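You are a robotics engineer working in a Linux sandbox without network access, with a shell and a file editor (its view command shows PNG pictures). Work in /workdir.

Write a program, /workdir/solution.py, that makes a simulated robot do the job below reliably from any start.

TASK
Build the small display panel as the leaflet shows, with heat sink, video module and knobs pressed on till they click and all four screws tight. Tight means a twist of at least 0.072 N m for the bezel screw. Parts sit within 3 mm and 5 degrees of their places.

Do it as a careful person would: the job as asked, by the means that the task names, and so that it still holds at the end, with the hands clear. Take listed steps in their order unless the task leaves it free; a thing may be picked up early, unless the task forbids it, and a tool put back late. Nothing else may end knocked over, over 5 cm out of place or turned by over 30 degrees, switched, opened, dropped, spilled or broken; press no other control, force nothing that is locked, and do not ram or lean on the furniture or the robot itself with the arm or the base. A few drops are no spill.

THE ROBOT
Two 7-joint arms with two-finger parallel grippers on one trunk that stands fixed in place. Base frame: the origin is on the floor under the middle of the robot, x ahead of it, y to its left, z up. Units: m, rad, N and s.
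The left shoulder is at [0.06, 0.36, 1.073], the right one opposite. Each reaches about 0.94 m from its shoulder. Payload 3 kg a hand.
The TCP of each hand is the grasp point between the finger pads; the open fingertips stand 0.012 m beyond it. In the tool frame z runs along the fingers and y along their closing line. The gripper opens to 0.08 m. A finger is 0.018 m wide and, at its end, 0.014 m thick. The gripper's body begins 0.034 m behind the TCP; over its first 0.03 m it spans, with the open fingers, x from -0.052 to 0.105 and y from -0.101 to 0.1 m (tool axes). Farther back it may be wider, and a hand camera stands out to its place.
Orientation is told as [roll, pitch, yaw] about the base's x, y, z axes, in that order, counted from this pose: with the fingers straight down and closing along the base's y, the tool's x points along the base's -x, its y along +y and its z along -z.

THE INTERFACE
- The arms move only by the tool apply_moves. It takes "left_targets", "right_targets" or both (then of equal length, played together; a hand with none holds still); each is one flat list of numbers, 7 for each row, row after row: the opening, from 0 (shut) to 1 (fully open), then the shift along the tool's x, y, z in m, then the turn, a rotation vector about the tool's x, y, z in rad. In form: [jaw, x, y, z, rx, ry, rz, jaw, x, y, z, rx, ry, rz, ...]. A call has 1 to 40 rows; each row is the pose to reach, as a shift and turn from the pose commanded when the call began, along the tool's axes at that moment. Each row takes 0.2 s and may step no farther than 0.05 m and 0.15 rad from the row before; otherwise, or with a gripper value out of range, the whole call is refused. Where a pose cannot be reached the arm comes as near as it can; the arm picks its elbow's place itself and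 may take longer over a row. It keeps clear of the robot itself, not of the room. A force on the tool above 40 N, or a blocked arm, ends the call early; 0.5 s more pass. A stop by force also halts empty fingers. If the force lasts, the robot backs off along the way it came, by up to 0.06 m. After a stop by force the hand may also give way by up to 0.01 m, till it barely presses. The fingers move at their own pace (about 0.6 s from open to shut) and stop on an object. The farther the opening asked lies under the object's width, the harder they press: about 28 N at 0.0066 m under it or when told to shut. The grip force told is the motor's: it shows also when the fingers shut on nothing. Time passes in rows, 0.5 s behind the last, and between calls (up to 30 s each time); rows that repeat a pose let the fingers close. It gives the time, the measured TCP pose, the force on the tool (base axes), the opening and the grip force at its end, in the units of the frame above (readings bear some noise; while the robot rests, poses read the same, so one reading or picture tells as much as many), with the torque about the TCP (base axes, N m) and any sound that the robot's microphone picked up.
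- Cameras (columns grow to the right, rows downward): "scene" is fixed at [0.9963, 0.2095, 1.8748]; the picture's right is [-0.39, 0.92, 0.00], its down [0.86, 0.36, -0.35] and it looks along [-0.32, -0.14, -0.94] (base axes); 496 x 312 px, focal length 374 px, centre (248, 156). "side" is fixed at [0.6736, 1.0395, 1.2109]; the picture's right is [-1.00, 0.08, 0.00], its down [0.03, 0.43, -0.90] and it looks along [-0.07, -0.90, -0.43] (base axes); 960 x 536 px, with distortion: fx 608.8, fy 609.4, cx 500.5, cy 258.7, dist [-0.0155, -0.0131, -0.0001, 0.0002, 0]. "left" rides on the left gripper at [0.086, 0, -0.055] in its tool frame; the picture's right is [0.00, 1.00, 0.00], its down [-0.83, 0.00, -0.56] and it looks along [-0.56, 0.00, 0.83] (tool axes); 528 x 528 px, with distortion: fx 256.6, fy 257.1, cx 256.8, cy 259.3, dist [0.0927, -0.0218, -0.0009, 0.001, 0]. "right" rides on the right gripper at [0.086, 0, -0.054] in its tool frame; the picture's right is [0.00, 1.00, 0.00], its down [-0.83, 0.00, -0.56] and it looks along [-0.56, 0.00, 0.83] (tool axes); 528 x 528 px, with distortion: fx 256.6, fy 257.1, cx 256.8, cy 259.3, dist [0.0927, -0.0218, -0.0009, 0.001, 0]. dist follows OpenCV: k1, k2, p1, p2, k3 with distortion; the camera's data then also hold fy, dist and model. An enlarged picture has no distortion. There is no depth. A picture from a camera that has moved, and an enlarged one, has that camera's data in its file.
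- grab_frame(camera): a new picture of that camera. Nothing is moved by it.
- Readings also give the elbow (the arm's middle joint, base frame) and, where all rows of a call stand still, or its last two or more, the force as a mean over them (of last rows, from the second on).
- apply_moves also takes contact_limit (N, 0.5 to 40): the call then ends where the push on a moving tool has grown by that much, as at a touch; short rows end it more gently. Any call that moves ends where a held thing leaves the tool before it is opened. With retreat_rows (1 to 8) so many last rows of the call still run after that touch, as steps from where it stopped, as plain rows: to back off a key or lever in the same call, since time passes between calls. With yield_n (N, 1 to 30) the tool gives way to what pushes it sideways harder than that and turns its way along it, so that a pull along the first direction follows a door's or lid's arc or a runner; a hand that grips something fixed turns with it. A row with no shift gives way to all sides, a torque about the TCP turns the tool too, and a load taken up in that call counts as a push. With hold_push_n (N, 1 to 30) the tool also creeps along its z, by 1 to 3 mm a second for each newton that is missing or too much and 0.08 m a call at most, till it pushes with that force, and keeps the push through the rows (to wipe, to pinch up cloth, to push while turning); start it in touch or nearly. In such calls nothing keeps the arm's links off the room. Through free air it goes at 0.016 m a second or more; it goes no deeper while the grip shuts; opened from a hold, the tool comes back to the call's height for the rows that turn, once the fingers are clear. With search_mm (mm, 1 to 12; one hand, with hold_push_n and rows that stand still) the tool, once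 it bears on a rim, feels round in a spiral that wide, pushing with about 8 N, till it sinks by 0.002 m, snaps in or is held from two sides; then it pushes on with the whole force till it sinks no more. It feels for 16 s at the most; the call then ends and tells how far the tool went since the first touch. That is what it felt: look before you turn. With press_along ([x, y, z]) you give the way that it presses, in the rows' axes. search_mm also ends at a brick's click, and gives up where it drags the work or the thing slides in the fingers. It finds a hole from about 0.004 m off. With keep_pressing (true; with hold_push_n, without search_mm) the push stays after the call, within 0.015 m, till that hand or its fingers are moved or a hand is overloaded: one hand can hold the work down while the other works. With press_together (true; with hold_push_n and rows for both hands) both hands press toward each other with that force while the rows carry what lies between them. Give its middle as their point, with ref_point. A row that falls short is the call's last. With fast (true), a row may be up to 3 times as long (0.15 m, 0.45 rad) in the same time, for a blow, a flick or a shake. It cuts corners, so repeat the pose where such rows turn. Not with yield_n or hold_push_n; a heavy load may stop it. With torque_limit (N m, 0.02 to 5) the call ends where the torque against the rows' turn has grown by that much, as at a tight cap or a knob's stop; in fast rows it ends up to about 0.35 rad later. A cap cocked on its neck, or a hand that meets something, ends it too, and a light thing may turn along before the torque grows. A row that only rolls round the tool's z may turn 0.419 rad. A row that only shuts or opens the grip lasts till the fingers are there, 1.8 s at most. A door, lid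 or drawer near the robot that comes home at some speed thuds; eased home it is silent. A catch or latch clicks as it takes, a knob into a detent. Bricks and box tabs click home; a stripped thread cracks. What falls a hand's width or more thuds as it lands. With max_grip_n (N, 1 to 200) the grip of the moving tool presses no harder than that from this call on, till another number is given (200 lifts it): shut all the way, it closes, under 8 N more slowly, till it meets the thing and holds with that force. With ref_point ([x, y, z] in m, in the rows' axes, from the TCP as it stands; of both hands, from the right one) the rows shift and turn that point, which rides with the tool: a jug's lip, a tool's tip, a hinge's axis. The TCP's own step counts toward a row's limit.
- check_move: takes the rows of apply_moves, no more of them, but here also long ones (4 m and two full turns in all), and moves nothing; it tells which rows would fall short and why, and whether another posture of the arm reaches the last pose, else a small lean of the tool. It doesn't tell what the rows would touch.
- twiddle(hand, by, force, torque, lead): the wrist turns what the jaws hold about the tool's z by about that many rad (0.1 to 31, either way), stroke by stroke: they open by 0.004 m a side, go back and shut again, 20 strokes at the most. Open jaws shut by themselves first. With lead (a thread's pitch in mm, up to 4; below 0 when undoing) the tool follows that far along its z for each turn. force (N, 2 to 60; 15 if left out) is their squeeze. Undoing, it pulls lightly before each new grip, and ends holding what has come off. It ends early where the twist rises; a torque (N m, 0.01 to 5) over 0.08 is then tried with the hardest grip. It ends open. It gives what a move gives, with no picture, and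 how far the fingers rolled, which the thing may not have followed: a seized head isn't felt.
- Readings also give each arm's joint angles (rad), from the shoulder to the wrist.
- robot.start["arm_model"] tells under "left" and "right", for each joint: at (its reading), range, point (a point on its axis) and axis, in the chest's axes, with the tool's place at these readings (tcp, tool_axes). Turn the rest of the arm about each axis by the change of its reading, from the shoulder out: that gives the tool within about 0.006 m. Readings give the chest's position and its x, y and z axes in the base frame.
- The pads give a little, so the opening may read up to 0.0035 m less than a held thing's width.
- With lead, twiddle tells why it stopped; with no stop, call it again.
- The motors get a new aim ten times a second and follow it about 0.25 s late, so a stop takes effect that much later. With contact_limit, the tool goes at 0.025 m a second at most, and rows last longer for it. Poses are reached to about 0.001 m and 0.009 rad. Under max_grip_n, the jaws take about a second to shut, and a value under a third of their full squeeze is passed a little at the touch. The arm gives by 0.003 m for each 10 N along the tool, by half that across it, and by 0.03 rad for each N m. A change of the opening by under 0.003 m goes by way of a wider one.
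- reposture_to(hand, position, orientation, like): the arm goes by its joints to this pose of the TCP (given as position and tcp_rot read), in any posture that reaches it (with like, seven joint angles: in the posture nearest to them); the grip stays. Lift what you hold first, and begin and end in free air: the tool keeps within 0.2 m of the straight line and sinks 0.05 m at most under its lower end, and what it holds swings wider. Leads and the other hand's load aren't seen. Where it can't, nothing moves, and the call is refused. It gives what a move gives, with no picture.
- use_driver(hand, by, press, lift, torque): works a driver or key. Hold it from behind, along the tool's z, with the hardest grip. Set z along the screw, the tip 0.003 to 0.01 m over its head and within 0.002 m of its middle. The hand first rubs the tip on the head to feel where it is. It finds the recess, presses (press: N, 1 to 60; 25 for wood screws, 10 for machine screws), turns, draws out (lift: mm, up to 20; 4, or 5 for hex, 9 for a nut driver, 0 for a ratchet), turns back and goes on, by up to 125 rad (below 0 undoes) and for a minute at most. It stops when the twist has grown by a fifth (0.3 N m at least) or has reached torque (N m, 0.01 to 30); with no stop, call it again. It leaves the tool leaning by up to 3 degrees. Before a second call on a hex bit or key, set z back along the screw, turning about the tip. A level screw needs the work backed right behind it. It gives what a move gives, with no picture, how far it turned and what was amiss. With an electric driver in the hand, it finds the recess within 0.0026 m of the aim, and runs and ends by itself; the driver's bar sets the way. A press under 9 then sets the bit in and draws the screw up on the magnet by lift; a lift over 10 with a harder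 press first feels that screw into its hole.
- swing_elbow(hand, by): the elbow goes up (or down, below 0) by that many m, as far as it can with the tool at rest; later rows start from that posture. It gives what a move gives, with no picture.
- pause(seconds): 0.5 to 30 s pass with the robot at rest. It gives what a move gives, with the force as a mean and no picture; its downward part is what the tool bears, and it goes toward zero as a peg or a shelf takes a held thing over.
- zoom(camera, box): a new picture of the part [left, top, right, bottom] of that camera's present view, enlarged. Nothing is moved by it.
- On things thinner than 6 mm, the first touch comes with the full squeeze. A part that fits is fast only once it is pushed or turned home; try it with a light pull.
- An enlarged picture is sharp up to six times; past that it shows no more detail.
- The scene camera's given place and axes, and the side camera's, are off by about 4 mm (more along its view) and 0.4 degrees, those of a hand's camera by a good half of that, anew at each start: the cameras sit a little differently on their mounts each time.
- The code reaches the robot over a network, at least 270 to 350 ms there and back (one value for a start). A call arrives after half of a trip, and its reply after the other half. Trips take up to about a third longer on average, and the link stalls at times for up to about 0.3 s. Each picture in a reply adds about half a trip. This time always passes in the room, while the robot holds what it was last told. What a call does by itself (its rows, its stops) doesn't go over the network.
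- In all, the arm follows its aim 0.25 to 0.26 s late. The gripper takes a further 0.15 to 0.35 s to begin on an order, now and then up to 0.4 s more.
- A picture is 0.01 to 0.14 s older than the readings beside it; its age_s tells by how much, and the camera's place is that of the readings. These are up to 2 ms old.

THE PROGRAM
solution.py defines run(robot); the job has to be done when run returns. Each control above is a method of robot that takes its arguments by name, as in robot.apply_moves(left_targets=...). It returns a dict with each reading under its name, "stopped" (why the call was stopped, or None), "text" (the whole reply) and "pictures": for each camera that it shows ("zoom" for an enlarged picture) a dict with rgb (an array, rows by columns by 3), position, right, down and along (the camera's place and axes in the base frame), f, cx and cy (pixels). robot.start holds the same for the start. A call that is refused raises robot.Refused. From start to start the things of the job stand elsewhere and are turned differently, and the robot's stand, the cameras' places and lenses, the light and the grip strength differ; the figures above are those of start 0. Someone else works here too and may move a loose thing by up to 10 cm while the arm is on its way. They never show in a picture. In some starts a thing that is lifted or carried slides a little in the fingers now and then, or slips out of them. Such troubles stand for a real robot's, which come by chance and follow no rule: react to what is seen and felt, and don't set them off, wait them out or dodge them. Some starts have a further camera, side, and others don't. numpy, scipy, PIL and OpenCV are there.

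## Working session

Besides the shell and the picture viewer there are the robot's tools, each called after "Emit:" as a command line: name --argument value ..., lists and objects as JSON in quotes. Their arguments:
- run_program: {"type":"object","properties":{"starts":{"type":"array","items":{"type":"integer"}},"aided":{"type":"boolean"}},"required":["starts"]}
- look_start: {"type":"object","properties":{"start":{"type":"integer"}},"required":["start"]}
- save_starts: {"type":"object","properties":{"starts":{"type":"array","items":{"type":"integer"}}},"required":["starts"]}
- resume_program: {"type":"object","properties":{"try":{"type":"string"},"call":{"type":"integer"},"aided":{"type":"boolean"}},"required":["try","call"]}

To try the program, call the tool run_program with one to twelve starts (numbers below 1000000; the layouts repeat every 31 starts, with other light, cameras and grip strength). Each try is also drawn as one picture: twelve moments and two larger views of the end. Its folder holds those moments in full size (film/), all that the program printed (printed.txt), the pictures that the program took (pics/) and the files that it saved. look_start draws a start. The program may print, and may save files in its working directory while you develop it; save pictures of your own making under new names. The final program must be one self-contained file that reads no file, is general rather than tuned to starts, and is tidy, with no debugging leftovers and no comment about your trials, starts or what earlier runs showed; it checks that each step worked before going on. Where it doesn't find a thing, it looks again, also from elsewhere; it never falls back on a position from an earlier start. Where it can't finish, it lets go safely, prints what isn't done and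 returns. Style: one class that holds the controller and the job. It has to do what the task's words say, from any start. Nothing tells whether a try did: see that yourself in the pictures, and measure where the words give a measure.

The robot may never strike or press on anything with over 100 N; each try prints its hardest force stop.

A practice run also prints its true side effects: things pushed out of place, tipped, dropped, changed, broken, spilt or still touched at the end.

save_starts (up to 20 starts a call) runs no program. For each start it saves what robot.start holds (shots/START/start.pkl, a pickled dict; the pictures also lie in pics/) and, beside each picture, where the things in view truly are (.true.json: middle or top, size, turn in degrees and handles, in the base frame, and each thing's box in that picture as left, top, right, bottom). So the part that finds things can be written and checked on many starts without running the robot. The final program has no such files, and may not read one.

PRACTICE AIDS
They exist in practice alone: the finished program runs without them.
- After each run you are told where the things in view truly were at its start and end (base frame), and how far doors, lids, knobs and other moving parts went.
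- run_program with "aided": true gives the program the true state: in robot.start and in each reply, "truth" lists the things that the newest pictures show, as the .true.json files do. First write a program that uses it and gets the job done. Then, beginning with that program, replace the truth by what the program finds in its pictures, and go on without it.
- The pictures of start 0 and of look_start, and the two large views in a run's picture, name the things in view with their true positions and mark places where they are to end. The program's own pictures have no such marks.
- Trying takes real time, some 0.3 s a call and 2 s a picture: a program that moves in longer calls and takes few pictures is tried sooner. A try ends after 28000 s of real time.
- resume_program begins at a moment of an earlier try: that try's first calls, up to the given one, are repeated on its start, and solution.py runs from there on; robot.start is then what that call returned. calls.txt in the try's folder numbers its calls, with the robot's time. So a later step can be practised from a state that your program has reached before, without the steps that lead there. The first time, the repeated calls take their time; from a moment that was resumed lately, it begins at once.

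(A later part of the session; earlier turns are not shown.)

```bash
cd /workdir; cat src/c_vision.py src/d_planning.py
```

```text
# ---------------------------------------------------------------- vision

CHANNELS = np.array([[1 / 3, 1 / 3, 1 / 3], [-0.7, 0, 0.7], [-0.5, 1, -0.5]], np.float32)
SIGHT_STEPS = np.array([1, 2, 3, 4.5, 6, 8, 10, 12.5, 15, 19, 25, 33, 45, 60, 80])
DIRECTIONS = 16
FAINT = 0.018


def make_view(picture, hand, mount):
    """An enlarged picture with its camera's pose; mount corrects the pose that came with it."""
    told = np.eye(4)
    axes = np.column_stack([picture["right"], picture["down"], picture["along"]])
    told[:3, :3], told[:3, 3] = Rotation.from_matrix(axes).as_matrix(), 1000 * np.array(picture["position"])
    return Record(image=picture["rgb"].astype(np.float32), hand=hand, told=told, pose=told @ mount,
                  focal=picture["f"], centre=np.array([picture["cx"], picture["cy"]]) - 0.5)


def project(view, points):
    local = (points - view.pose[:3, 3]) @ view.pose[:3, :3]
    return local[..., :2] / local[..., 2:].clip(1) * view.focal + view.centre


def in_picture(view, pixels):
    return ((pixels > 3) & (pixels < np.array(view.image.shape[1::-1]) - 4)).all(-1)


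def onto_level(view, points, level):
    """Where the lines of sight through the points cross a height."""
    eye = view.pose[:3, 3]
    return eye + (points - eye) * ((level - eye[2]) / (points - eye)[..., 2:])


def plan_view(view, centre, cells, grain):
    """The picture laid onto a level square about centre: colours, what is in view, and places."""
    offsets = np.arange(-cells, cells + 1) * grain
    places = centre + offsets[:, None, None] * X + offsets[None, :, None] * Y
    pixels = project(view, places).astype(np.float32)
    shrink = grain * view.focal / norm(centre - view.pose[:3, 3])
    smooth = cv2.GaussianBlur(view.image, (0, 0), max(0.3, 0.4 * shrink))
    colours = cv2.remap(smooth, pixels, None, cv2.INTER_LINEAR, borderMode=cv2.BORDER_REPLICATE)
    return colours, in_picture(view, pixels), places


def seen_edges(form, frame, view, screens=()):
    """The edge samples that neither the thing itself nor one of the screens hides."""
    edges = form.edges
    sight = unit(carry(inv(frame), view.pose[:3, 3]) - edges[:, :3])
    shows = (sight * edges[:, 9:12]).sum(1) * (sight * edges[:, 12:15]).sum(1) <= 0
    edges, sight = edges[shows], sight[shows]
    rays = edges[:, None, :3] + sight[:, None] * SIGHT_STEPS[:, None]
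    free = gap(rays, form.solids).min(1) > -0.45
    for screen in screens:
        free &= distance(screen, carry(frame, rays), 1).min(1) > -0.2
    return edges[free]


def across(mapping, edges):
    """Places and outward normals of edge samples under a mapping into a plane."""
    places = mapping(edges[:, :3])
    normals = unit(mapping(edges[:, :3] + 0.1 * edges[:, 3:6]) - places)[:, ::-1] * [1, -1]
    outward = mapping(edges[:, :3] + 0.1 * edges[:, 6:9]) - places
    return places, normals * np.where((normals * outward).sum(1) < 0, -1, 1)[:, None]


def edge_maps(view, centre, cells, grain):
    """For each colour and direction, how much each cell speaks for (+) or against (-) such an edge."""
    colours, valid, _ = plan_view(view, centre, cells, grain)
    channels = cv2.GaussianBlur(np.log(colours + 12) @ CHANNELS.T, (0, 0), 0.6)
    falls = -np.stack(np.gradient(channels, axis=(0, 1)), -1)
    sizes = norm(falls, axis=-1)
    ways = np.array([heading(a)[:2] for a in np.arange(DIRECTIONS) * 360 / DIRECTIONS], np.float32)
    votes = np.square(np.square((unit(falls) @ ways.T).clip(0))) * (sizes ** 2 / (sizes ** 2 + 0.03 ** 2))[..., None]
    either = votes.max(2, keepdims=True)
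    votes = np.concatenate([np.maximum(either, np.roll(either, DIRECTIONS // 2, -1)), votes], 2)
    votes = np.ascontiguousarray(votes.reshape(*valid.shape, -1), np.float32)
    votes = 0.75 * cv2.dilate(votes, np.ones((3, 3))) + 0.25 * votes
    return np.ascontiguousarray(((votes - 0.4) * valid[..., None]).transpose(2, 0, 1), np.float32)


def search(form, views, frames, reach, keep):
    """Tries each frame at every level shift up to reach, and returns the best few."""
    points = np.vstack([carry(frame, form.edges[:, :3]) for frame in frames])
    centre = points.mean(0)
    size = np.abs(points - centre).max(0)
    shifts, extent = int(reach / form.grain), int((size[:2].max() + 1.5 * size[2]) / form.grain) + 4
    scores = np.zeros((len(frames), 2 * shifts + 1, 2 * shifts + 1), np.float32)
    for view in views:
        maps = edge_maps(view, centre, shifts + extent, form.grain)
        windows = sliding_window_view(maps, scores.shape[1:], (1, 2))
        for score, frame in zip(scores, frames):
            edges = seen_edges(form, frame, view)
            places, normals = across(lambda p: onto_level(view, carry(frame, p), centre[2])[:, :2], edges)
            i, j = (np.rint((places - centre[:2]) / form.grain).astype(int).clip(-extent, extent) + extent).T
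            way = np.rint(bearing(normals.T) * DIRECTIONS / 360).astype(int) % DIRECTIONS
            score += windows[edges[:, 15].astype(int) * DIRECTIONS + way, i, j].sum(0)
    best = []
    for k in np.argsort(-scores.max((1, 2)))[:keep]:
        i, j = np.unravel_index(scores[k].argmax(), scores[k].shape)
        best.append(shifted(frames[k], form.grain * ((i - shifts) * X + (j - shifts) * Y)))
    return best


def match_edges(form, frame, view, reach, screens=()):
    """Looks across each edge sample, up to reach mm, for its edge in the picture."""
    edges = seen_edges(form, frame, view, screens)
    pixels, normals = across(lambda p: project(view, carry(frame, p)), edges)
    scale = view.focal / carry(inv(view.pose) @ frame, form.middle)[2]
    span = max(reach * scale, 2.5)
    offsets = np.arange(-span - 3, span + 3, 0.25)
    inside = in_picture(view, pixels)
    edges, pixels, normals = edges[inside], pixels[inside], normals[inside]
    if len(edges) < 6:
        return None
    lines = pixels[:, None] + normals[:, None] * offsets[:, None]
    beside = (normals[:, ::-1] * [1, -1])[:, None]
    profiles = np.mean([cv2.remap(view.image, (lines + k * beside).astype(np.float32), None, cv2.INTER_CUBIC,
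                                  borderMode=cv2.BORDER_REPLICATE) for k in (-1.5, 0, 1.5)], 0)
    falls = -4 * gaussian_filter1d(profiles, 3.5, axis=1, order=1) @ CHANNELS.T
    falls = np.concatenate([norm(falls, axis=2, keepdims=True), falls], 2)
    rows = np.arange(len(edges))
    strength = falls[rows, :, edges[:, 15].astype(int)] / (profiles.mean((1, 2)) + 12)[:, None]
    peak = (strength >= np.roll(strength, 1, 1)) & (strength > np.roll(strength, -1, 1)) & (np.abs(offsets) <= span)
    merit = np.sqrt(strength.clip(0)) * peak * (1 - 0.5 * (offsets / span) ** 2)
    best = merit.argmax(1)
    found = (strength * peak)[rows, best].clip(0)
    return Record(view=view, points=edges[:, :3], pixels=lines[rows, best], normals=normals, scale=scale,
                  span=span, miss=offsets[best], weight=found ** 4 / (found ** 4 + FAINT ** 4))


def misses(match, frame):
    return ((project(match.view, carry(frame, match.points)) - match.pixels) * match.normals).sum(1)


def fit(form, frame, views, slack, screens=(), reach=None):
    """Moves frame till the thing's edges lie on those in the pictures.

    slack tells how far it may be off: in level shift, in height (mm) and in tilt (degrees).
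    Returns the pose, the share of the edges that were found, and the weight of evidence.
    """
    start = frame = frame @ pose(*form.middle)
    back = pose(*-form.middle)
    stiffness = np.diag(1 / np.r_[slack[0], slack[0], slack[1], np.radians([slack[2], slack[2], 20])] ** 2)
    reach = reach or 2 * form.grain
    for share in (1, 0.7, 0.45, 0.3, 0.2):
        matches = [m for view in views if (m := match_edges(form, frame @ back, view, share * reach, screens))]
        for _ in range(3):
            normal, pull = stiffness.copy(), stiffness @ difference(frame, start)
            for m in matches:
                camera, places = m.view.pose, carry(frame @ back, m.points)
                local = carry(inv(camera), places)
                slope = np.c_[m.normals, -(m.normals * local[:, :2]).sum(1) / local[:, 2]]
                slope = slope * (m.view.focal / local[:, 2:]) @ camera[:3, :3].T
                slope = np.c_[slope, np.cross(places - frame[:3, 3], slope)]
                miss = misses(m, frame @ back)
                weighted = slope.T * (0.3 * m.weight / (1 + (3 * miss / m.span) ** 2))
                normal += weighted @ slope
                pull -= weighted @ miss
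            frame = nudged(frame, np.linalg.solve(normal, pull))
    frame = frame @ back
    hits = [m.weight / (1 + (misses(m, frame) / max(1.2, 0.3 * m.scale, 0.4 * form.grain * m.scale)) ** 4) for m in matches]
    hits = np.concatenate(hits + [np.zeros(1)])
    return Record(pose=frame, quality=hits.mean(), evidence=(hits - 0.4 - 0.08 * (tilt(frame) > 8)).sum() / len(hits) ** 0.5)


def calibrate(frame, matches):
    """Finds a thing's pose, and how each camera sits on its hand, from edges matched in many views."""
    spread = np.array([[20, 20, 0.1, 0.002, 0.002, 0.1]] + 2 * [[2, 2, 2, 0.001, 0.001, 0.001]])

    def unpack(values):
        step, *errors = values.reshape(3, 6) * spread
        return nudged(frame, step), {hand: nudged(pose(), error) for hand, error in zip(HANDS, errors)}

    def residuals(values):
        place, mounts = unpack(values)
        for m in matches:
            m.view.pose = m.view.told @ mounts[m.view.hand]
        return np.concatenate([0.5 * m.weight * np.arctan(misses(m, place)) for m in matches] + [values])

    return unpack(least_squares(residuals, np.zeros(18)).x)


def attitudes(form, centre, leans):
    """Poses of a thing with its middle at centre, for each of the leans and in all directions."""
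    step = min(15, np.degrees(2.6 * form.grain / form.radius))
    spins = np.arange(0, 360 / form.fold, step) if form.fold else [0]
    turns = []
    for lean in leans:
        if lean % 180 == 0:
            turns += [pose(yaw=spin, pitch=lean) for spin in spins]
        elif lean < 60:
            turns += [pose(yaw=way, pitch=lean) @ pose(yaw=spin - way)
                      for way in np.arange(0, 360, 30 if lean > 20 else 60) for spin in spins]
        else:
            sides = np.arange(0, 360 / form.fold, 90) if form.fold else [0]
            turns += [pose(yaw=way, pitch=lean) @ pose(yaw=side) for way in np.arange(0, 360, step) for side in sides]
    return [shifted(turn, centre - carry(turn, form.middle)) for turn in turns]


def best_fit(form, guesses, views, slack, screens=(), reach=None):
    return max((fit(form, guess, views, slack, screens, reach) for guess in guesses), key=lambda found: found.evidence)


def locate(form, views, frames, reach, slack, screens=()):
    """The best fit of a thing that lies like one of the frames, within reach of it and at any height."""
    if len(views) > 1:
        normal, pull = 1e-4 * np.eye(3), 1e-4 * carry(frames[0], form.middle)
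        for view in views:
            centre = carry(locate(form, [view], frames, reach, slack, screens).pose, form.middle)
            sight = unit(centre - view.pose[:3, 3])
            normal += np.eye(3) - np.outer(sight, sight)
            pull += centre - sight * (sight @ centre)
        frames = [shifted(frame, np.linalg.solve(normal, pull) - carry(frame, form.middle)) for frame in frames]
        reach = 4 * form.grain
    return best_fit(form, search(form, views, frames, reach, 4), views, slack, screens)


def sweep(form, views, frames, reach):
    """The best fit of a large thing at the height of the frames, anywhere within reach of them."""
    count = int(np.ceil(reach * np.ptp(carry(frames[0], form.edges[:, :3])[:, 2]) / (2400 * form.grain))) or 1
    offsets = (2 * np.arange(count) + 1 - count) * reach / count
    guesses = [guess for x, y in product(offsets, repeat=2)
               for guess in search(form, views, [shifted(frame, [x, y, 0]) for frame in frames], reach / count, 3)]
    return best_fit(form, guesses, views, (20, 0.1, 0.02))


def silhouette(view, points):
    mask = np.zeros(view.image.shape[:2], np.uint8)
    points = points[carry(inv(view.pose), points)[:, 2] > 10]
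    if len(points):
        cv2.fillConvexPoly(mask, cv2.convexHull(np.rint(project(view, points)).astype(np.int32)), 1)
    return mask


def covered(view, things):
    """The pixels that known things account for. The top of a plate stays open: parts may lie there."""
    mask, rim = np.zeros(view.image.shape[:2], np.uint8), np.ones((7, 7))
    for thing in things:
        parts = np.max([silhouette(view, carry(thing.pose, skin(solid))) for solid in thing.form.solids], 0)
        parts = cv2.dilate(parts, rim)
        if thing.kind in PLATES:
            top = thing.form.skin[thing.form.skin[:, 2] > thing.form.high[2] - 0.1]
            parts &= ~cv2.erode(silhouette(view, carry(thing.pose, top)), rim)
        mask |= parts
    return mask > 0


def specks(view, things):
    """Places on the bench that show detail which no known thing accounts for, each with a score."""
    free = ~covered(view, things)
    channels = cv2.GaussianBlur(np.log(view.image + 12) @ CHANNELS.T, (0, 0), 1)
    down, right = np.gradient(channels * [1, 2, 2], axis=(0, 1))
    slopes = ((right + 1j * down) ** 2).sum(2)
    detail = (np.sqrt(np.abs(slopes)) / 0.04 - 0.4).clip(0, 1)
    plain = free & (detail == 0)
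    if not plain.any():
        return []
    channels -= np.median(channels[plain & (channels[..., 0] >= np.median(channels[plain, 0]))], 0)
    detail *= cv2.dilate(channels[..., 0], np.ones((9, 9))) > -0.6
    bench = plain & (norm(channels / [0.6, 0.07, 0.07], axis=2) < 1)
    patches = cv2.findNonZero(cv2.erode(bench.astype(np.uint8), np.ones((7, 7))))
    weight = np.full(free.shape, 0.1)
    if patches is not None:
        cv2.fillConvexPoly(weight, cv2.convexHull(patches), 1)
    ways = np.angle(slopes)
    votes = np.dstack([np.ones_like(ways), np.cos(ways), np.sin(ways)]) * (detail * free * weight)[..., None]
    pooled = [cv2.GaussianBlur(votes, (0, 0), size, borderType=cv2.BORDER_CONSTANT) for size in (6, 16)]
    score = np.max([v[..., 0] - 1.2 * norm(v[..., 1:], axis=2) for v in pooled], 0)  # straight edges cancel
    rows, columns = np.nonzero((score == cv2.dilate(score, np.ones((21, 21)))) & (score > 0.06))
    rays = np.c_[(np.c_[columns, rows] - view.centre) / view.focal, np.ones(len(rows))]
    return list(zip(score[rows, columns], onto_level(view, carry(view.pose, rays), BENCH + 10)))


# ---------------------------------------------------------------- reach, room and grips

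SHOULDERS = {"left": np.array([60, 360, 1073]), "right": np.array([60, -360, 1073])}
MID_TWIST = {"left": -45, "right": 45}
DOWN = pose(pitch=180)
EYE = np.array([86, 0, -54.5])
FINGERTIP = 12.3
HIGH = BENCH + 305


def other_hand(hand):
    return HANDS[hand == HANDS[0]]


def stance(hand, tool):
    """A tool pose as place, lean and twist; the twist counts from the middle of the wrist's range."""
    lean = unit(np.cross(-Z, tool[:3, 2])) * angle(-Z, tool[:3, 2])
    closing = Rotation.from_rotvec(-lean, degrees=True).apply(tool[:3, 1])
    twist = bearing(closing) - 90 - bearing(tool[:3, 3] - SHOULDERS[hand]) - MID_TWIST[hand]
    return np.r_[tool[:3, 3], lean[:2], (twist + 180) % 360 - 180]


def tool_pose(hand, values):
    """The reverse of stance."""
    yaw = values[5] + MID_TWIST[hand] + bearing(values[:3] - SHOULDERS[hand])
    return nudged(pose(*values[:3], yaw) @ DOWN, np.r_[0, 0, 0, np.radians(values[3:5]), 0])


def glide(hand, stances, pace):
    """Tool poses through the stances, with a gentle start and end."""
    steps = np.abs(np.diff(stances, axis=0))
    turns = norm(steps[:, 3:5], axis=1) + steps[:, 5] + norm(steps[:, :2], axis=1) / 7
    rows = np.r_[0, np.cumsum(np.maximum(norm(steps[:, :3], axis=1) / 46, turns / 8.2))] / pace
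    count = int(rows[-1] + 2.9) if rows[-1] > 0.02 else 0
    speeds = np.minimum(np.arange(count), np.arange(count)[::-1]).clip(0, 2) + 1
    marks = np.cumsum(speeds) * rows[-1] / max(speeds.sum(), 1)
    return [tool_pose(hand, np.array([np.interp(mark, rows, column) for column in np.transpose(stances)]))
            for mark in marks]


def wrist(hand, tool):
    """From the shoulder to the wrist's middle, which lies behind the tool and beside its axis."""
    axis = tool[:3, 2]
    out = tool[:3, 3] - 207 * axis - SHOULDERS[hand]
    aside = unit(out - (out @ axis) * axis)
    return out - 88 * aside * (1 if aside @ (unit(out) + 0.5 * Z) > 0 else -1)


def strain(hand, tool, leeway=0.0):
    """How awkward a pose is for the arm; infinite where it is out of reach."""
    stretch, twist = norm(wrist(hand, tool)) - leeway, abs(stance(hand, tool)[5]) - leeway
    if not 270 < stretch < 717 or twist > 140:
        return np.inf
    return 5 / (719 - stretch) + (twist / 120) ** 2 + angle(tool[:3, 2], -Z) / 15


def arm_parts(hand, tool, jaw):
    out = wrist(hand, tool)
    forearm = pose(*SHOULDERS[hand] + out, bearing(-out), angle(-out, Z))
    fingers = [make_thing("finger", tool @ pose(y=side * jaw / 2, yaw=90 - side * 90)) for side in (1, -1)]
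    return fingers + [make_thing("palm", tool), make_thing("forearm", forearm)]


def clearance(movers, scene, limit):
    """The least distance of the movers from the bench and the scene, or limit where that is less."""
    for mover in movers:
        points, centre = carry(mover.pose, mover.form.skin), middle(mover)
        limit = min(limit, points[:, 2].min() - BENCH)
        for thing in scene:
            if limit > -3 and norm(middle(thing) - centre) < mover.form.radius + thing.form.radius + limit:
                limit = distance(thing, points, limit).min()
                limit = distance(mover, carry(thing.pose, thing.form.skin), limit).min()
    return limit


def in_sight(tool, place, radius, screens):
    """Whether a hand's camera has a free and near view of a level disc."""
    eye = carry(tool, EYE)
    x, y, z = carry(inv(tool), place) - EYE
    if not (-0.85 * z < x < 0.1 * z and abs(y) < 0.7 * z and norm([x, y, z]) < 420):
        return False
    ends = place + radius * np.array([X, Y, -X, -Y, 0 * Z])
    rays = np.linspace(ends, np.tile(eye, (len(ends), 1)), 80)[1:]
    return all(distance(screen, rays, 1).min() > 0 for screen in screens)


def viewpoints(place, span):
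    """Tool poses that show the place from about span mm away, each with a cost."""
    options = []
    for way, slant, lean, stretch in product(range(0, 360, 20), (8, 22, 36, 50, 64), (0, 20, 40), (1, 1.35, 1.8)):
        if 0 < slant - lean < 38:
            eye = place + stretch * span * carry(pose(yaw=way, pitch=-slant), Z)
            options.append((abs(slant - 28) / 30 + 2 * stretch, pose(*eye, way, -lean) @ DOWN @ pose(*-EYE)))
    return options


def pinches(width, place, turns, cost=0, tips=False):
    """Grips on a place. A pitched pad holds it near its lower corner; with tips, also near the upper one."""
    grips = []
    for turn, pitch in product(turns, range(-50, 51, 10)):
        corner = np.clip(-pitch / 15, -1, 1)
        for extra, side, bite in [(0, corner, 4)] + [(2, -corner, 2.6)] * tips:
            frame = pose(*place, turn, pitch) @ DOWN @ pose(side * (bite - 9), 0, bite - FINGERTIP)
            grips.append(Record(cost=cost + extra + abs(pitch) / 15, width=width, gape=width + 7, frame=frame))
    return grips


def recipe(grips, seats=(), base=None, entry=6, push=0):
    """How a thing is handled.

    seats: its places in the housing; base: the part that it is aimed by;
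    entry: how far over its place it may first touch; push: N to click it in.
    """
    return Record(grips=sorted(grips, key=lambda grip: grip.cost), seats=[pose(*seat) for seat in seats],
                  base=base, entry=entry, push=push)


RECIPES = {  # in the leaflet's order
    "board": recipe(pinches(54, (0, 0, 1), (0, 180)) + pinches(33, (23, 0, 6.5), (0, 180), 4), [(-22, 0, 9)], entry=27),
    "sink": recipe(pinches(30, (0, 0, 10.5), [0]), [(-40, 0, 13.2)], "board", 4, 12),
    "video": recipe(pinches(40, (0, 0, 9.5), [0]) + pinches(26, (0, 0, 9.5), [90]), [(1, 0, 11.5)], "board", 5, 9),
    "speaker": recipe(pinches(34, (0, 0, 11.5), [0]), [(51, 0, 4)], "board"),
    "display": recipe(pinches(56, (0, 0, 6), [0]), [(0, 0, 29.3)], entry=7),
    "bezel": recipe(pinches(33, (0, -41.7, 4.3), (0, 180)), [(0, 0, 40)], entry=21),
    "screw": recipe(pinches(9, (0, 0, 13.2), [0], tips=True), [(*at, 39.2) for at in HOLES], "bezel", 7),
    "driver": recipe([Record(cost=0, width=42, gape=62, frame=pose(0, -pitch / 9, 200 + pitch / 9, 90, -pitch) @ DOWN)
                      for pitch in range(20, 71, 5)], entry=64),
    "knob": recipe(pinches(30, (0, 0, 11), [0]), [(*at, 47) for at in SHAFTS], "bezel", 13, 10),
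}


def alike(thing, frame, cost=0):
    """Places (cost, pose) in which a thing lies as it does in frame."""
    twists = (0, -10, 10, -20, 20) if thing.kind == "driver" else [0]  # it swivels in its holder
    turns = np.arange(0, 360, 360 / (thing.form.fold or 24))
    return [(cost + abs(twist) / 4, frame @ pose(yaw=turn + twist)) for turn, twist in product(turns, twists)]


def bit_places(screw):
    """Places for the driver on a screw. Leaning it towards the robot gains reach."""
    recess = carry(screw.pose, screw.form.high * Z)
    ways = [bearing(recess - SHOULDERS[hand]) + turn for hand, turn in product(HANDS, (0, -20, 20))]
    return [(1.5 * lean, pose(*recess, way, -lean) @ pose(yaw=-90)) for way, lean in product(ways, range(13))]


def best_place(hand, places, grip, jaw, scene, bound=np.inf, leeway=0.0):
    """Of the places for a thing, the one where the grip has most ease and room, with its cost."""
    best = None
    rated = [(cost + strain(hand, frame @ grip, leeway), frame) for cost, frame in places if cost < bound]
    for cost, frame in sorted(rated, key=lambda pair: pair[0]):
        if cost >= bound - 0.2:
            break
        room = clearance(arm_parts(hand, frame @ grip, jaw), scene, 3)
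        if room + leeway > 0.2 and cost + (3 - room) ** 2 / 2 < bound:
            bound, best = cost + (3 - room) ** 2 / 2, frame
    return (np.inf, None) if best is None else (bound, best)
```

```bash
cd /workdir; sed -n 1,340p src/e_builder.py
```

```text
# ---------------------------------------------------------------- the controller and the job

SMALL = {"sink": 0.6, "video": 0.6, "speaker": 0.7, "knob": 0.65, "screw": 0.52}  # least quality of a fit
LARGE = {  # where each is looked for first, in the housing's frame, with the height of its middle
    "leaflet": (0, 300, 126), "holder": (300, 100, 21), "tray": (300, 0, -8.5), "screwdriver": (300, 0, -1),
    "rest": (-300, 0, -12), "board": (-300, 0, 4), "display": (-300, 0, 3.6), "bezel": (-300, 0, 8),
}
STATIONS = [(-330, -85), (-330, 60), (-50, 60), (-30, -85), (220, -85), (200, 60), (460, 60), (480, -85)]
TILE = [107, 5, 407, 305]
TORQUE = 0.15  # N m, twice what counts as tight
SCREW_HOME = 35.2  # height of a tight screw's tip in the housing


class PanelBuilder:
    """A step that goes wrong raises RuntimeError; it is then tried again from what the cameras show."""

    def __init__(self, robot):
        self.robot = robot
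        self.reading = robot.start
        self.aim = {hand: self.tool(hand) for hand in HANDS}
        self.jaw = {hand: 80.0 for hand in HANDS}
        self.lens = {hand: robot.start["pictures"][hand] for hand in HANDS}
        self.camera = {hand: inv(self.tool(hand)) @ make_view(self.lens[hand], hand, pose()).told for hand in HANDS}
        self.mount = {hand: pose() for hand in HANDS}
        self.things = []
        self.lost = {}
        self.phantoms = []
        self.surveys = 0
        self.panel = None
        self.driver_home = None

    # ------------------------------------------------------------ what is where

    def tool(self, hand):
        roll, pitch, yaw = np.degrees(self.reading[f"{hand}_tcp_rot"])
        return pose(*1000 * np.array(self.reading[f"{hand}_position"]), yaw, pitch, roll) @ DOWN

    def opening(self, hand):
        return 1000 * self.reading[f"{hand}_gripper_width"]

    def clicked(self):
        return "snap" in str(self.reading.get("heard"))

    def each(self, kind):
        return [thing for thing in self.things if thing.kind == kind]

    def load(self, hand):
        return next((thing for thing in self.things if thing.hand == hand), None)

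    def lose(self, part, how):
        self.things = [thing for thing in self.things if thing is not part]
        self.lost[part.kind] = middle(part)
        raise RuntimeError(f"the {part.kind} {how}")

    def others(self, but):
        return [thing for thing in self.things if thing is not but]

    def arm(self, hand):
        return arm_parts(hand, self.tool(hand), self.opening(hand))

    def scene(self, hand):
        """All that a hand has to keep clear of."""
        return [thing for thing in self.things if thing.hand != hand] + self.arm(other_hand(hand))

    def screens(self, hand, but):
        """All that may hide a thing from a hand's camera."""
        return self.others(but) + self.arm(hand)[:2] + self.arm(other_hand(hand))

    # ------------------------------------------------------------ moving

    def rows(self, hand, poses):
        values, before = [], np.zeros(3)
        for frame in poses:
            shift, turn = np.split(difference(pose(), inv(self.aim[hand]) @ frame), 2)
            before = min(turn, turn - 2 * np.pi * unit(turn), key=lambda same: norm(same - before))
            values += [min(self.jaw[hand] / 80, 1), *shift / 1000, *before]
        return {f"{hand}_targets": [float(value) for value in values]}

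    def send(self, hand, poses, **options):
        """Runs the poses as rows, keeps track of the commanded pose, and tells why they stopped."""
        for first in range(0, len(poses), 40):
            part, start = poses[first:first + 40], self.aim[hand]
            self.reading = self.robot.apply_moves(**self.rows(hand, part), **options)
            stopped, tool = self.reading["stopped"], self.tool(hand)
            way, error = difference(start, part[-1]), difference(part[-1], tool)
            if stopped or "hold_push_n" in options or norm(error[:3]) > 6:
                self.aim[hand] = tool
            elif norm(self.reading[f"{hand}_ft_force"]) > 5:
                self.aim[hand] = part[-1]
            else:
                self.aim[hand] = nudged(part[-1], error * min(0.8, 0.25 + norm(way[:3]) / 400))
            if load := self.load(hand):
                load.pose = tool @ load.held
                load.fast |= self.clicked()
                if "left the tool" in (stopped or "") or self.opening(hand) < 3:
                    self.lose(load, "slipped out of the fingers")
            if stopped:
                return stopped
        return ""

    def move(self, hand, goal):
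        if self.send(hand, between(self.aim[hand], goal, 15, 5) + [goal] * 2):
            raise RuntimeError(f"the {hand} hand was stopped")

    def feel(self, hand, goal, force, step=2.0):
        """Moves slowly towards goal, and tells whether the hand met something."""
        return bool(self.send(hand, between(self.aim[hand], goal, step, 3) + [goal], contact_limit=force))

    def set_jaw(self, hand, opening):
        self.jaw[hand] = opening
        self.send(hand, [self.aim[hand]])

    def room(self, hand, tool, scene, limit):
        load = self.load(hand)
        movers = arm_parts(hand, tool, max(self.jaw[hand], self.opening(hand)))
        return clearance(movers + ([make_thing(load.kind, tool @ load.held)] if load else []), scene, limit)

    def route(self, hand, goal):
        """The lowest clear way to goal: up, across and down. None where there is none."""
        scene, load = self.scene(hand), self.load(hand)
        start, end = stance(hand, self.aim[hand]), stance(hand, goal)
        pace = 0.5 if load and load.form.radius > 100 else 1
        for rise, pull in sorted(product((0, 30, 60, 100, 150, 210, 280, 360), (0, 70, 160)), key=sum):
            first, last = start.copy(), end.copy()
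            first[2], last[2] = np.maximum([start[2], end[2]], min(start[2], end[2]) + rise)
            half = (first + last) / 2
            half[:3] += pull * (heading(bearing(SHOULDERS[hand] - half[:3])) + 0.5 * Z)
            up, over, down = (glide(hand, leg, pace) for leg in ([start, first], [first, half, last], [last, end]))
            way = up + over + down + [goal]
            if (all(norm(wrist(hand, tool)) < 719 for tool in way)
                    and all(self.room(hand, tool, scene, 16) > 15 for tool in over)
                    and all(self.room(hand, tool, scene, 1) > 0 for tool in up + down)
                    and self.reaches(hand, way)):
                return way
        return None

    def reaches(self, hand, way):
        sparse = way[::-(len(way) // 30 + 1)][::-1]
        return "fall short" not in self.robot.check_move(**self.rows(hand, sparse))["text"]

    def follow(self, hand, way):
        if way is None:
            raise RuntimeError(f"the {hand} hand has no clear way")
        stopped = any(self.send(hand, leg) for leg in np.array_split(way, len(way) // 20 + 1))
        if stopped or norm(difference(self.tool(hand), way[-1])[:3]) > 6:
            raise RuntimeError(f"the {hand} hand did not arrive")

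    def travel(self, hand, goal):
        self.follow(hand, self.route(hand, goal))

    def park(self, hand):
        goal = pose(430, 1.35 * SHOULDERS[hand][1], HIGH) @ DOWN
        if norm(difference(self.aim[hand], goal)[:3]) > 20:
            self.travel(hand, goal)

    def take_hand(self, place):
        """The hand nearer to a place; the other makes way."""
        hand = min(HANDS, key=lambda name: norm(place - SHOULDERS[name]) + norm(place - self.aim[name][:3, 3]) / 4)
        self.park(other_hand(hand))
        return hand

    # ------------------------------------------------------------ looking

    def picture(self, hand, box):
        reply = self.robot.zoom(camera=hand, box=[int(value) for value in box])
        return make_view(reply["pictures"]["zoom"], hand, self.mount[hand])

    def zoom(self, hand, points, margin):
        """An enlarged picture of the points and of margin mm around them."""
        lens = self.lens[hand]
        full = min(lens["rgb"].shape[:2])
        local = carry(inv(self.tool(hand) @ self.camera[hand] @ self.mount[hand]), np.atleast_2d(points))
        flat = np.vstack([(local[:, :2] + by) / local[:, 2:].clip(1) for by in (-margin, margin)]).clip(-1.1, 1.1)
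        flat *= 1 + lens["dist"][0] * (flat ** 2).sum(1, keepdims=True)
        pixels = (flat * lens["f"] + [lens["cx"], lens["cy"]]).clip(0, full)
        size = int(max(np.ptp(pixels, axis=0).max(), full / 6))
        corner = np.rint((pixels.min(0) + pixels.max(0) - size) / 2).clip(0, full - size)
        return self.picture(hand, [*corner, *(corner + size)])

    def face(self, hand, place, radius, span, but=None, views=(), apart=28):
        """Brings a camera to where it sees the place, from another side than in the views, if it can."""
        scene = self.scene(hand)
        screens = [thing for thing in scene if thing is not but]
        now = stance(hand, self.aim[hand])

        def suits(tool):
            sight = carry(tool, EYE) - place
            return (all(angle(sight, view.pose[:3, 3] - place) > apart for view in views)
                    and in_sight(tool, place, radius, screens))

        def effort(cost, tool):
            return cost + strain(hand, tool) + norm((stance(hand, tool) - now) / [300, 300, 300, 90, 90, 120])

        if suits(self.aim[hand]) and 0.6 < norm(carry(self.aim[hand], EYE) - place) / span < 1.7:
            return True
        options = sorted(((effort(*option), option[1]) for option in viewpoints(place, span)), key=lambda pair: pair[0])
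        for cost, tool in options:
            if cost < np.inf and suits(tool) and self.room(hand, tool, scene, 25) > 24:
                if way := self.route(hand, tool):
                    self.follow(hand, way)
                    return True
        return False

    def close_up(self, hand, points, margin, but=None):
        """An enlarged picture, with the small parts that are known painted out."""
        view = self.zoom(hand, points, margin)
        mask = covered(view, [thing for thing in self.others(but) if thing.kind in SMALL and not self.buried(thing)])
        view.image = cv2.inpaint(view.image.astype(np.uint8), mask.astype(np.uint8), 2, cv2.INPAINT_TELEA).astype(np.float32)
        return view

    def buried(self, part):
        return part.fitted and part.kind not in ("screw", "knob")

    def views_of(self, hand, thing, margin):
        """Pictures of a thing from two sides, or from one where there is no other."""
        views, points = [], carry(thing.pose, thing.form.skin)
        top = np.r_[middle(thing)[:2], points[:, 2].max()]
        radius, span = min(0.7 * thing.form.radius, 15), min(140 + thing.form.radius, 230)
        while len(views) < 2 and any(self.face(hand, top, size, span, thing, views) for size in (radius, 0)):
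            views.append(self.close_up(hand, points, margin, thing))
        if not views:
            raise RuntimeError(f"the {hand} camera finds no view of the {thing.kind}")
        return views

    def look(self, hand, part):
        """Measures a part's pose. A part that is not there is given up as lost."""
        views = self.views_of(hand, part, 16)
        leans = [0] if part.kind not in SMALL else [0, 25, 80] if part.kind == "screw" else [0, 15, 30]
        frames = [part.pose] + attitudes(part.form, middle(part), leans)
        found = locate(part.form, views, frames, 14, (20, 20, 5), self.screens(hand, part))
        if found.quality < 0.5:
            self.lose(part, "is not where it was")
        part.pose = found.pose

    def find_housing(self):
        """Finds the housing, and calibrates both cameras on it from above all that stands on the bench."""
        form = SHAPES["housing"]
        for place in ([720, 60, BENCH + 44], [720, -150, BENCH + 44], [720, 270, BENCH + 44]):
            hand = self.take_hand(place)
            self.travel(hand, pose(place[0] - 20, place[1], HIGH + 40) @ DOWN)
            frames = [frame @ pose(yaw=180) for frame in attitudes(form, np.array(place), [0])]
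            found = sweep(form, [self.picture(hand, [40, 0, 480, 440])], frames, 170)
            if found.quality > 0.6:
                break
        else:
            raise RuntimeError("the housing is not to be seen")
        housing, unknown, matches = make_thing("housing", found.pose), make_thing("unknown", found.pose), []
        self.things = [unknown]
        for hand, end in zip(HANDS, (-30, 30)):
            self.park(other_hand(hand))
            views = []
            while len(views) < 4 and self.face(hand, carry(housing.pose, [end, 0, 39]), 0, 330, unknown, views, 33):
                views.append(self.zoom(hand, carry(housing.pose, form.skin), 8))
                screens = self.screens(hand, unknown)
                found = locate(form, views[-1:], [housing.pose], 12, (20, 3, 0.5), screens)
                if found.quality > 0.6:
                    matches.append(match_edges(form, found.pose, views[-1], 0.8, screens))
            if sum(match.view.hand == hand for match in matches) < 2:
                raise RuntimeError(f"the {hand} camera shows the housing too badly")
        frame, self.mount = calibrate(housing.pose, matches)
        self.panel = housing.pose = pose(*frame[:3, 3], bearing(frame[:3, 0]))
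        self.things = [housing, make_thing("nest", self.panel)]
        return True

    def tile(self, place):
        """A picture of the bench from high over a place."""
        hand = self.take_hand(place)
        out = (place - SHOULDERS[hand])[:2]
        self.travel(hand, pose(*SHOULDERS[hand][:2] + unit(out) * min(norm(out), 765), HIGH) @ DOWN)
        return self.picture(hand, TILE)

    def missing(self, kinds):
        return [kind for kind in kinds if len(self.each(kind)) < (len(RECIPES[kind].seats) if kind in RECIPES else 1)]

    def find_large(self, kind, tiles, centre):
        form = SHAPES[kind]
        frames = attitudes(form, centre, [87 if kind == "screwdriver" else 0])
        if kind == "leaflet":
            frames = [frame for frame in frames if frame[:3, 1] @ self.panel[:3, 1] > 0.7]
        near = sorted(tiles, key=lambda tile: abs((tile.pose[:3, 3] - centre) @ self.panel[:3, 0]))[:4]
        found = sweep(form, near, frames, 200)
        if found.quality > (0.65 if kind in RECIPES else 0.5) and found.evidence > 1:
            self.things.append(make_thing(kind, found.pose))
            if kind == "holder":
                self.things.append(make_thing("driver", shifted(found.pose, 6 * Z)))
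            if kind == "bezel" and not self.each("stand"):
                self.things.append(make_thing("stand", found.pose))

    def find_small(self, tiles):
        """Looks closely at each speck in the tiles, till no small part is missing."""
        spots = [(score, place, tile) for tile in tiles for score, place in specks(tile, self.things)]
        spots = sorted(spots, key=lambda spot: (spot[0] < 0.22, spot[1][1] if spot[0] >= 0.22 else -spot[0]))
        empty = []
        for _, place, tile in spots:
            if not self.missing(SMALL) or len(empty) > 12:
                break
            known = [(onto_level(tile, middle(part), place[2]), part.form.radius + 3)
                     for part in self.things if part.kind in SMALL]
            if all(norm(place - centre) > radius for centre, radius in known + empty) and not self.identify(place):
                empty.append((place, 12))

    def identify(self, place):
        hand = self.take_hand(place)
        if not self.face(hand, place + 8 * Z, 6, 210):
            return False
        view = self.close_up(hand, place, 45)
        for kind in self.missing(SMALL):
            form = SHAPES[kind]
            frames = attitudes(form, place, [0, 80] if kind == "screw" else [0, 15, 30])
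            found = locate(form, [view], frames, form.radius + 2, (20, 4, 5), self.things)
            part = make_thing(kind, found.pose)
            new = all(norm(middle(part) - middle(twin)) > 9 for twin in self.things if twin.kind in SMALL)
            if new and found.quality > SMALL[kind] and found.evidence > 1:
                self.things.append(part)
                return True
        return False

    def survey(self):
        """Looks over the whole bench, each time from other places, for all that has not been found."""
        shift = min(self.surveys, 1) * heading(137 * self.surveys) * [110, 45, 0]
        self.surveys += 1
        tiles = [self.tile(carry(self.panel, [x, y, 0] + shift)) for x, y in STATIONS]
        for side in (1, 0, -1):
            for kind in self.missing(LARGE):
                self.find_large(kind, tiles, carry(self.panel, np.multiply(LARGE[kind], [side, 1, 1])))
        if self.missing(("leaflet", "holder")):
            raise RuntimeError("the tall things on the bench are not all to be seen")
        self.find_small(tiles)
        return True

    def hunt(self, kind, last):
        """Looks for a thing that has fallen or was moved, in widening rings about its last place."""
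        form = SHAPES[kind]
        for offset in sorted(product(range(-140, 141, 70), repeat=2), key=norm)[:21]:
            place = np.r_[last[:2] + offset, BENCH + 10]
            near_panel = distance(self.each("housing")[0], place[None], 50)[0] < 50
            hand = self.take_hand(place)
            if not self.face(hand, place + 60 * near_panel * Z + 8 * Z, 0, 190 + form.radius):
```

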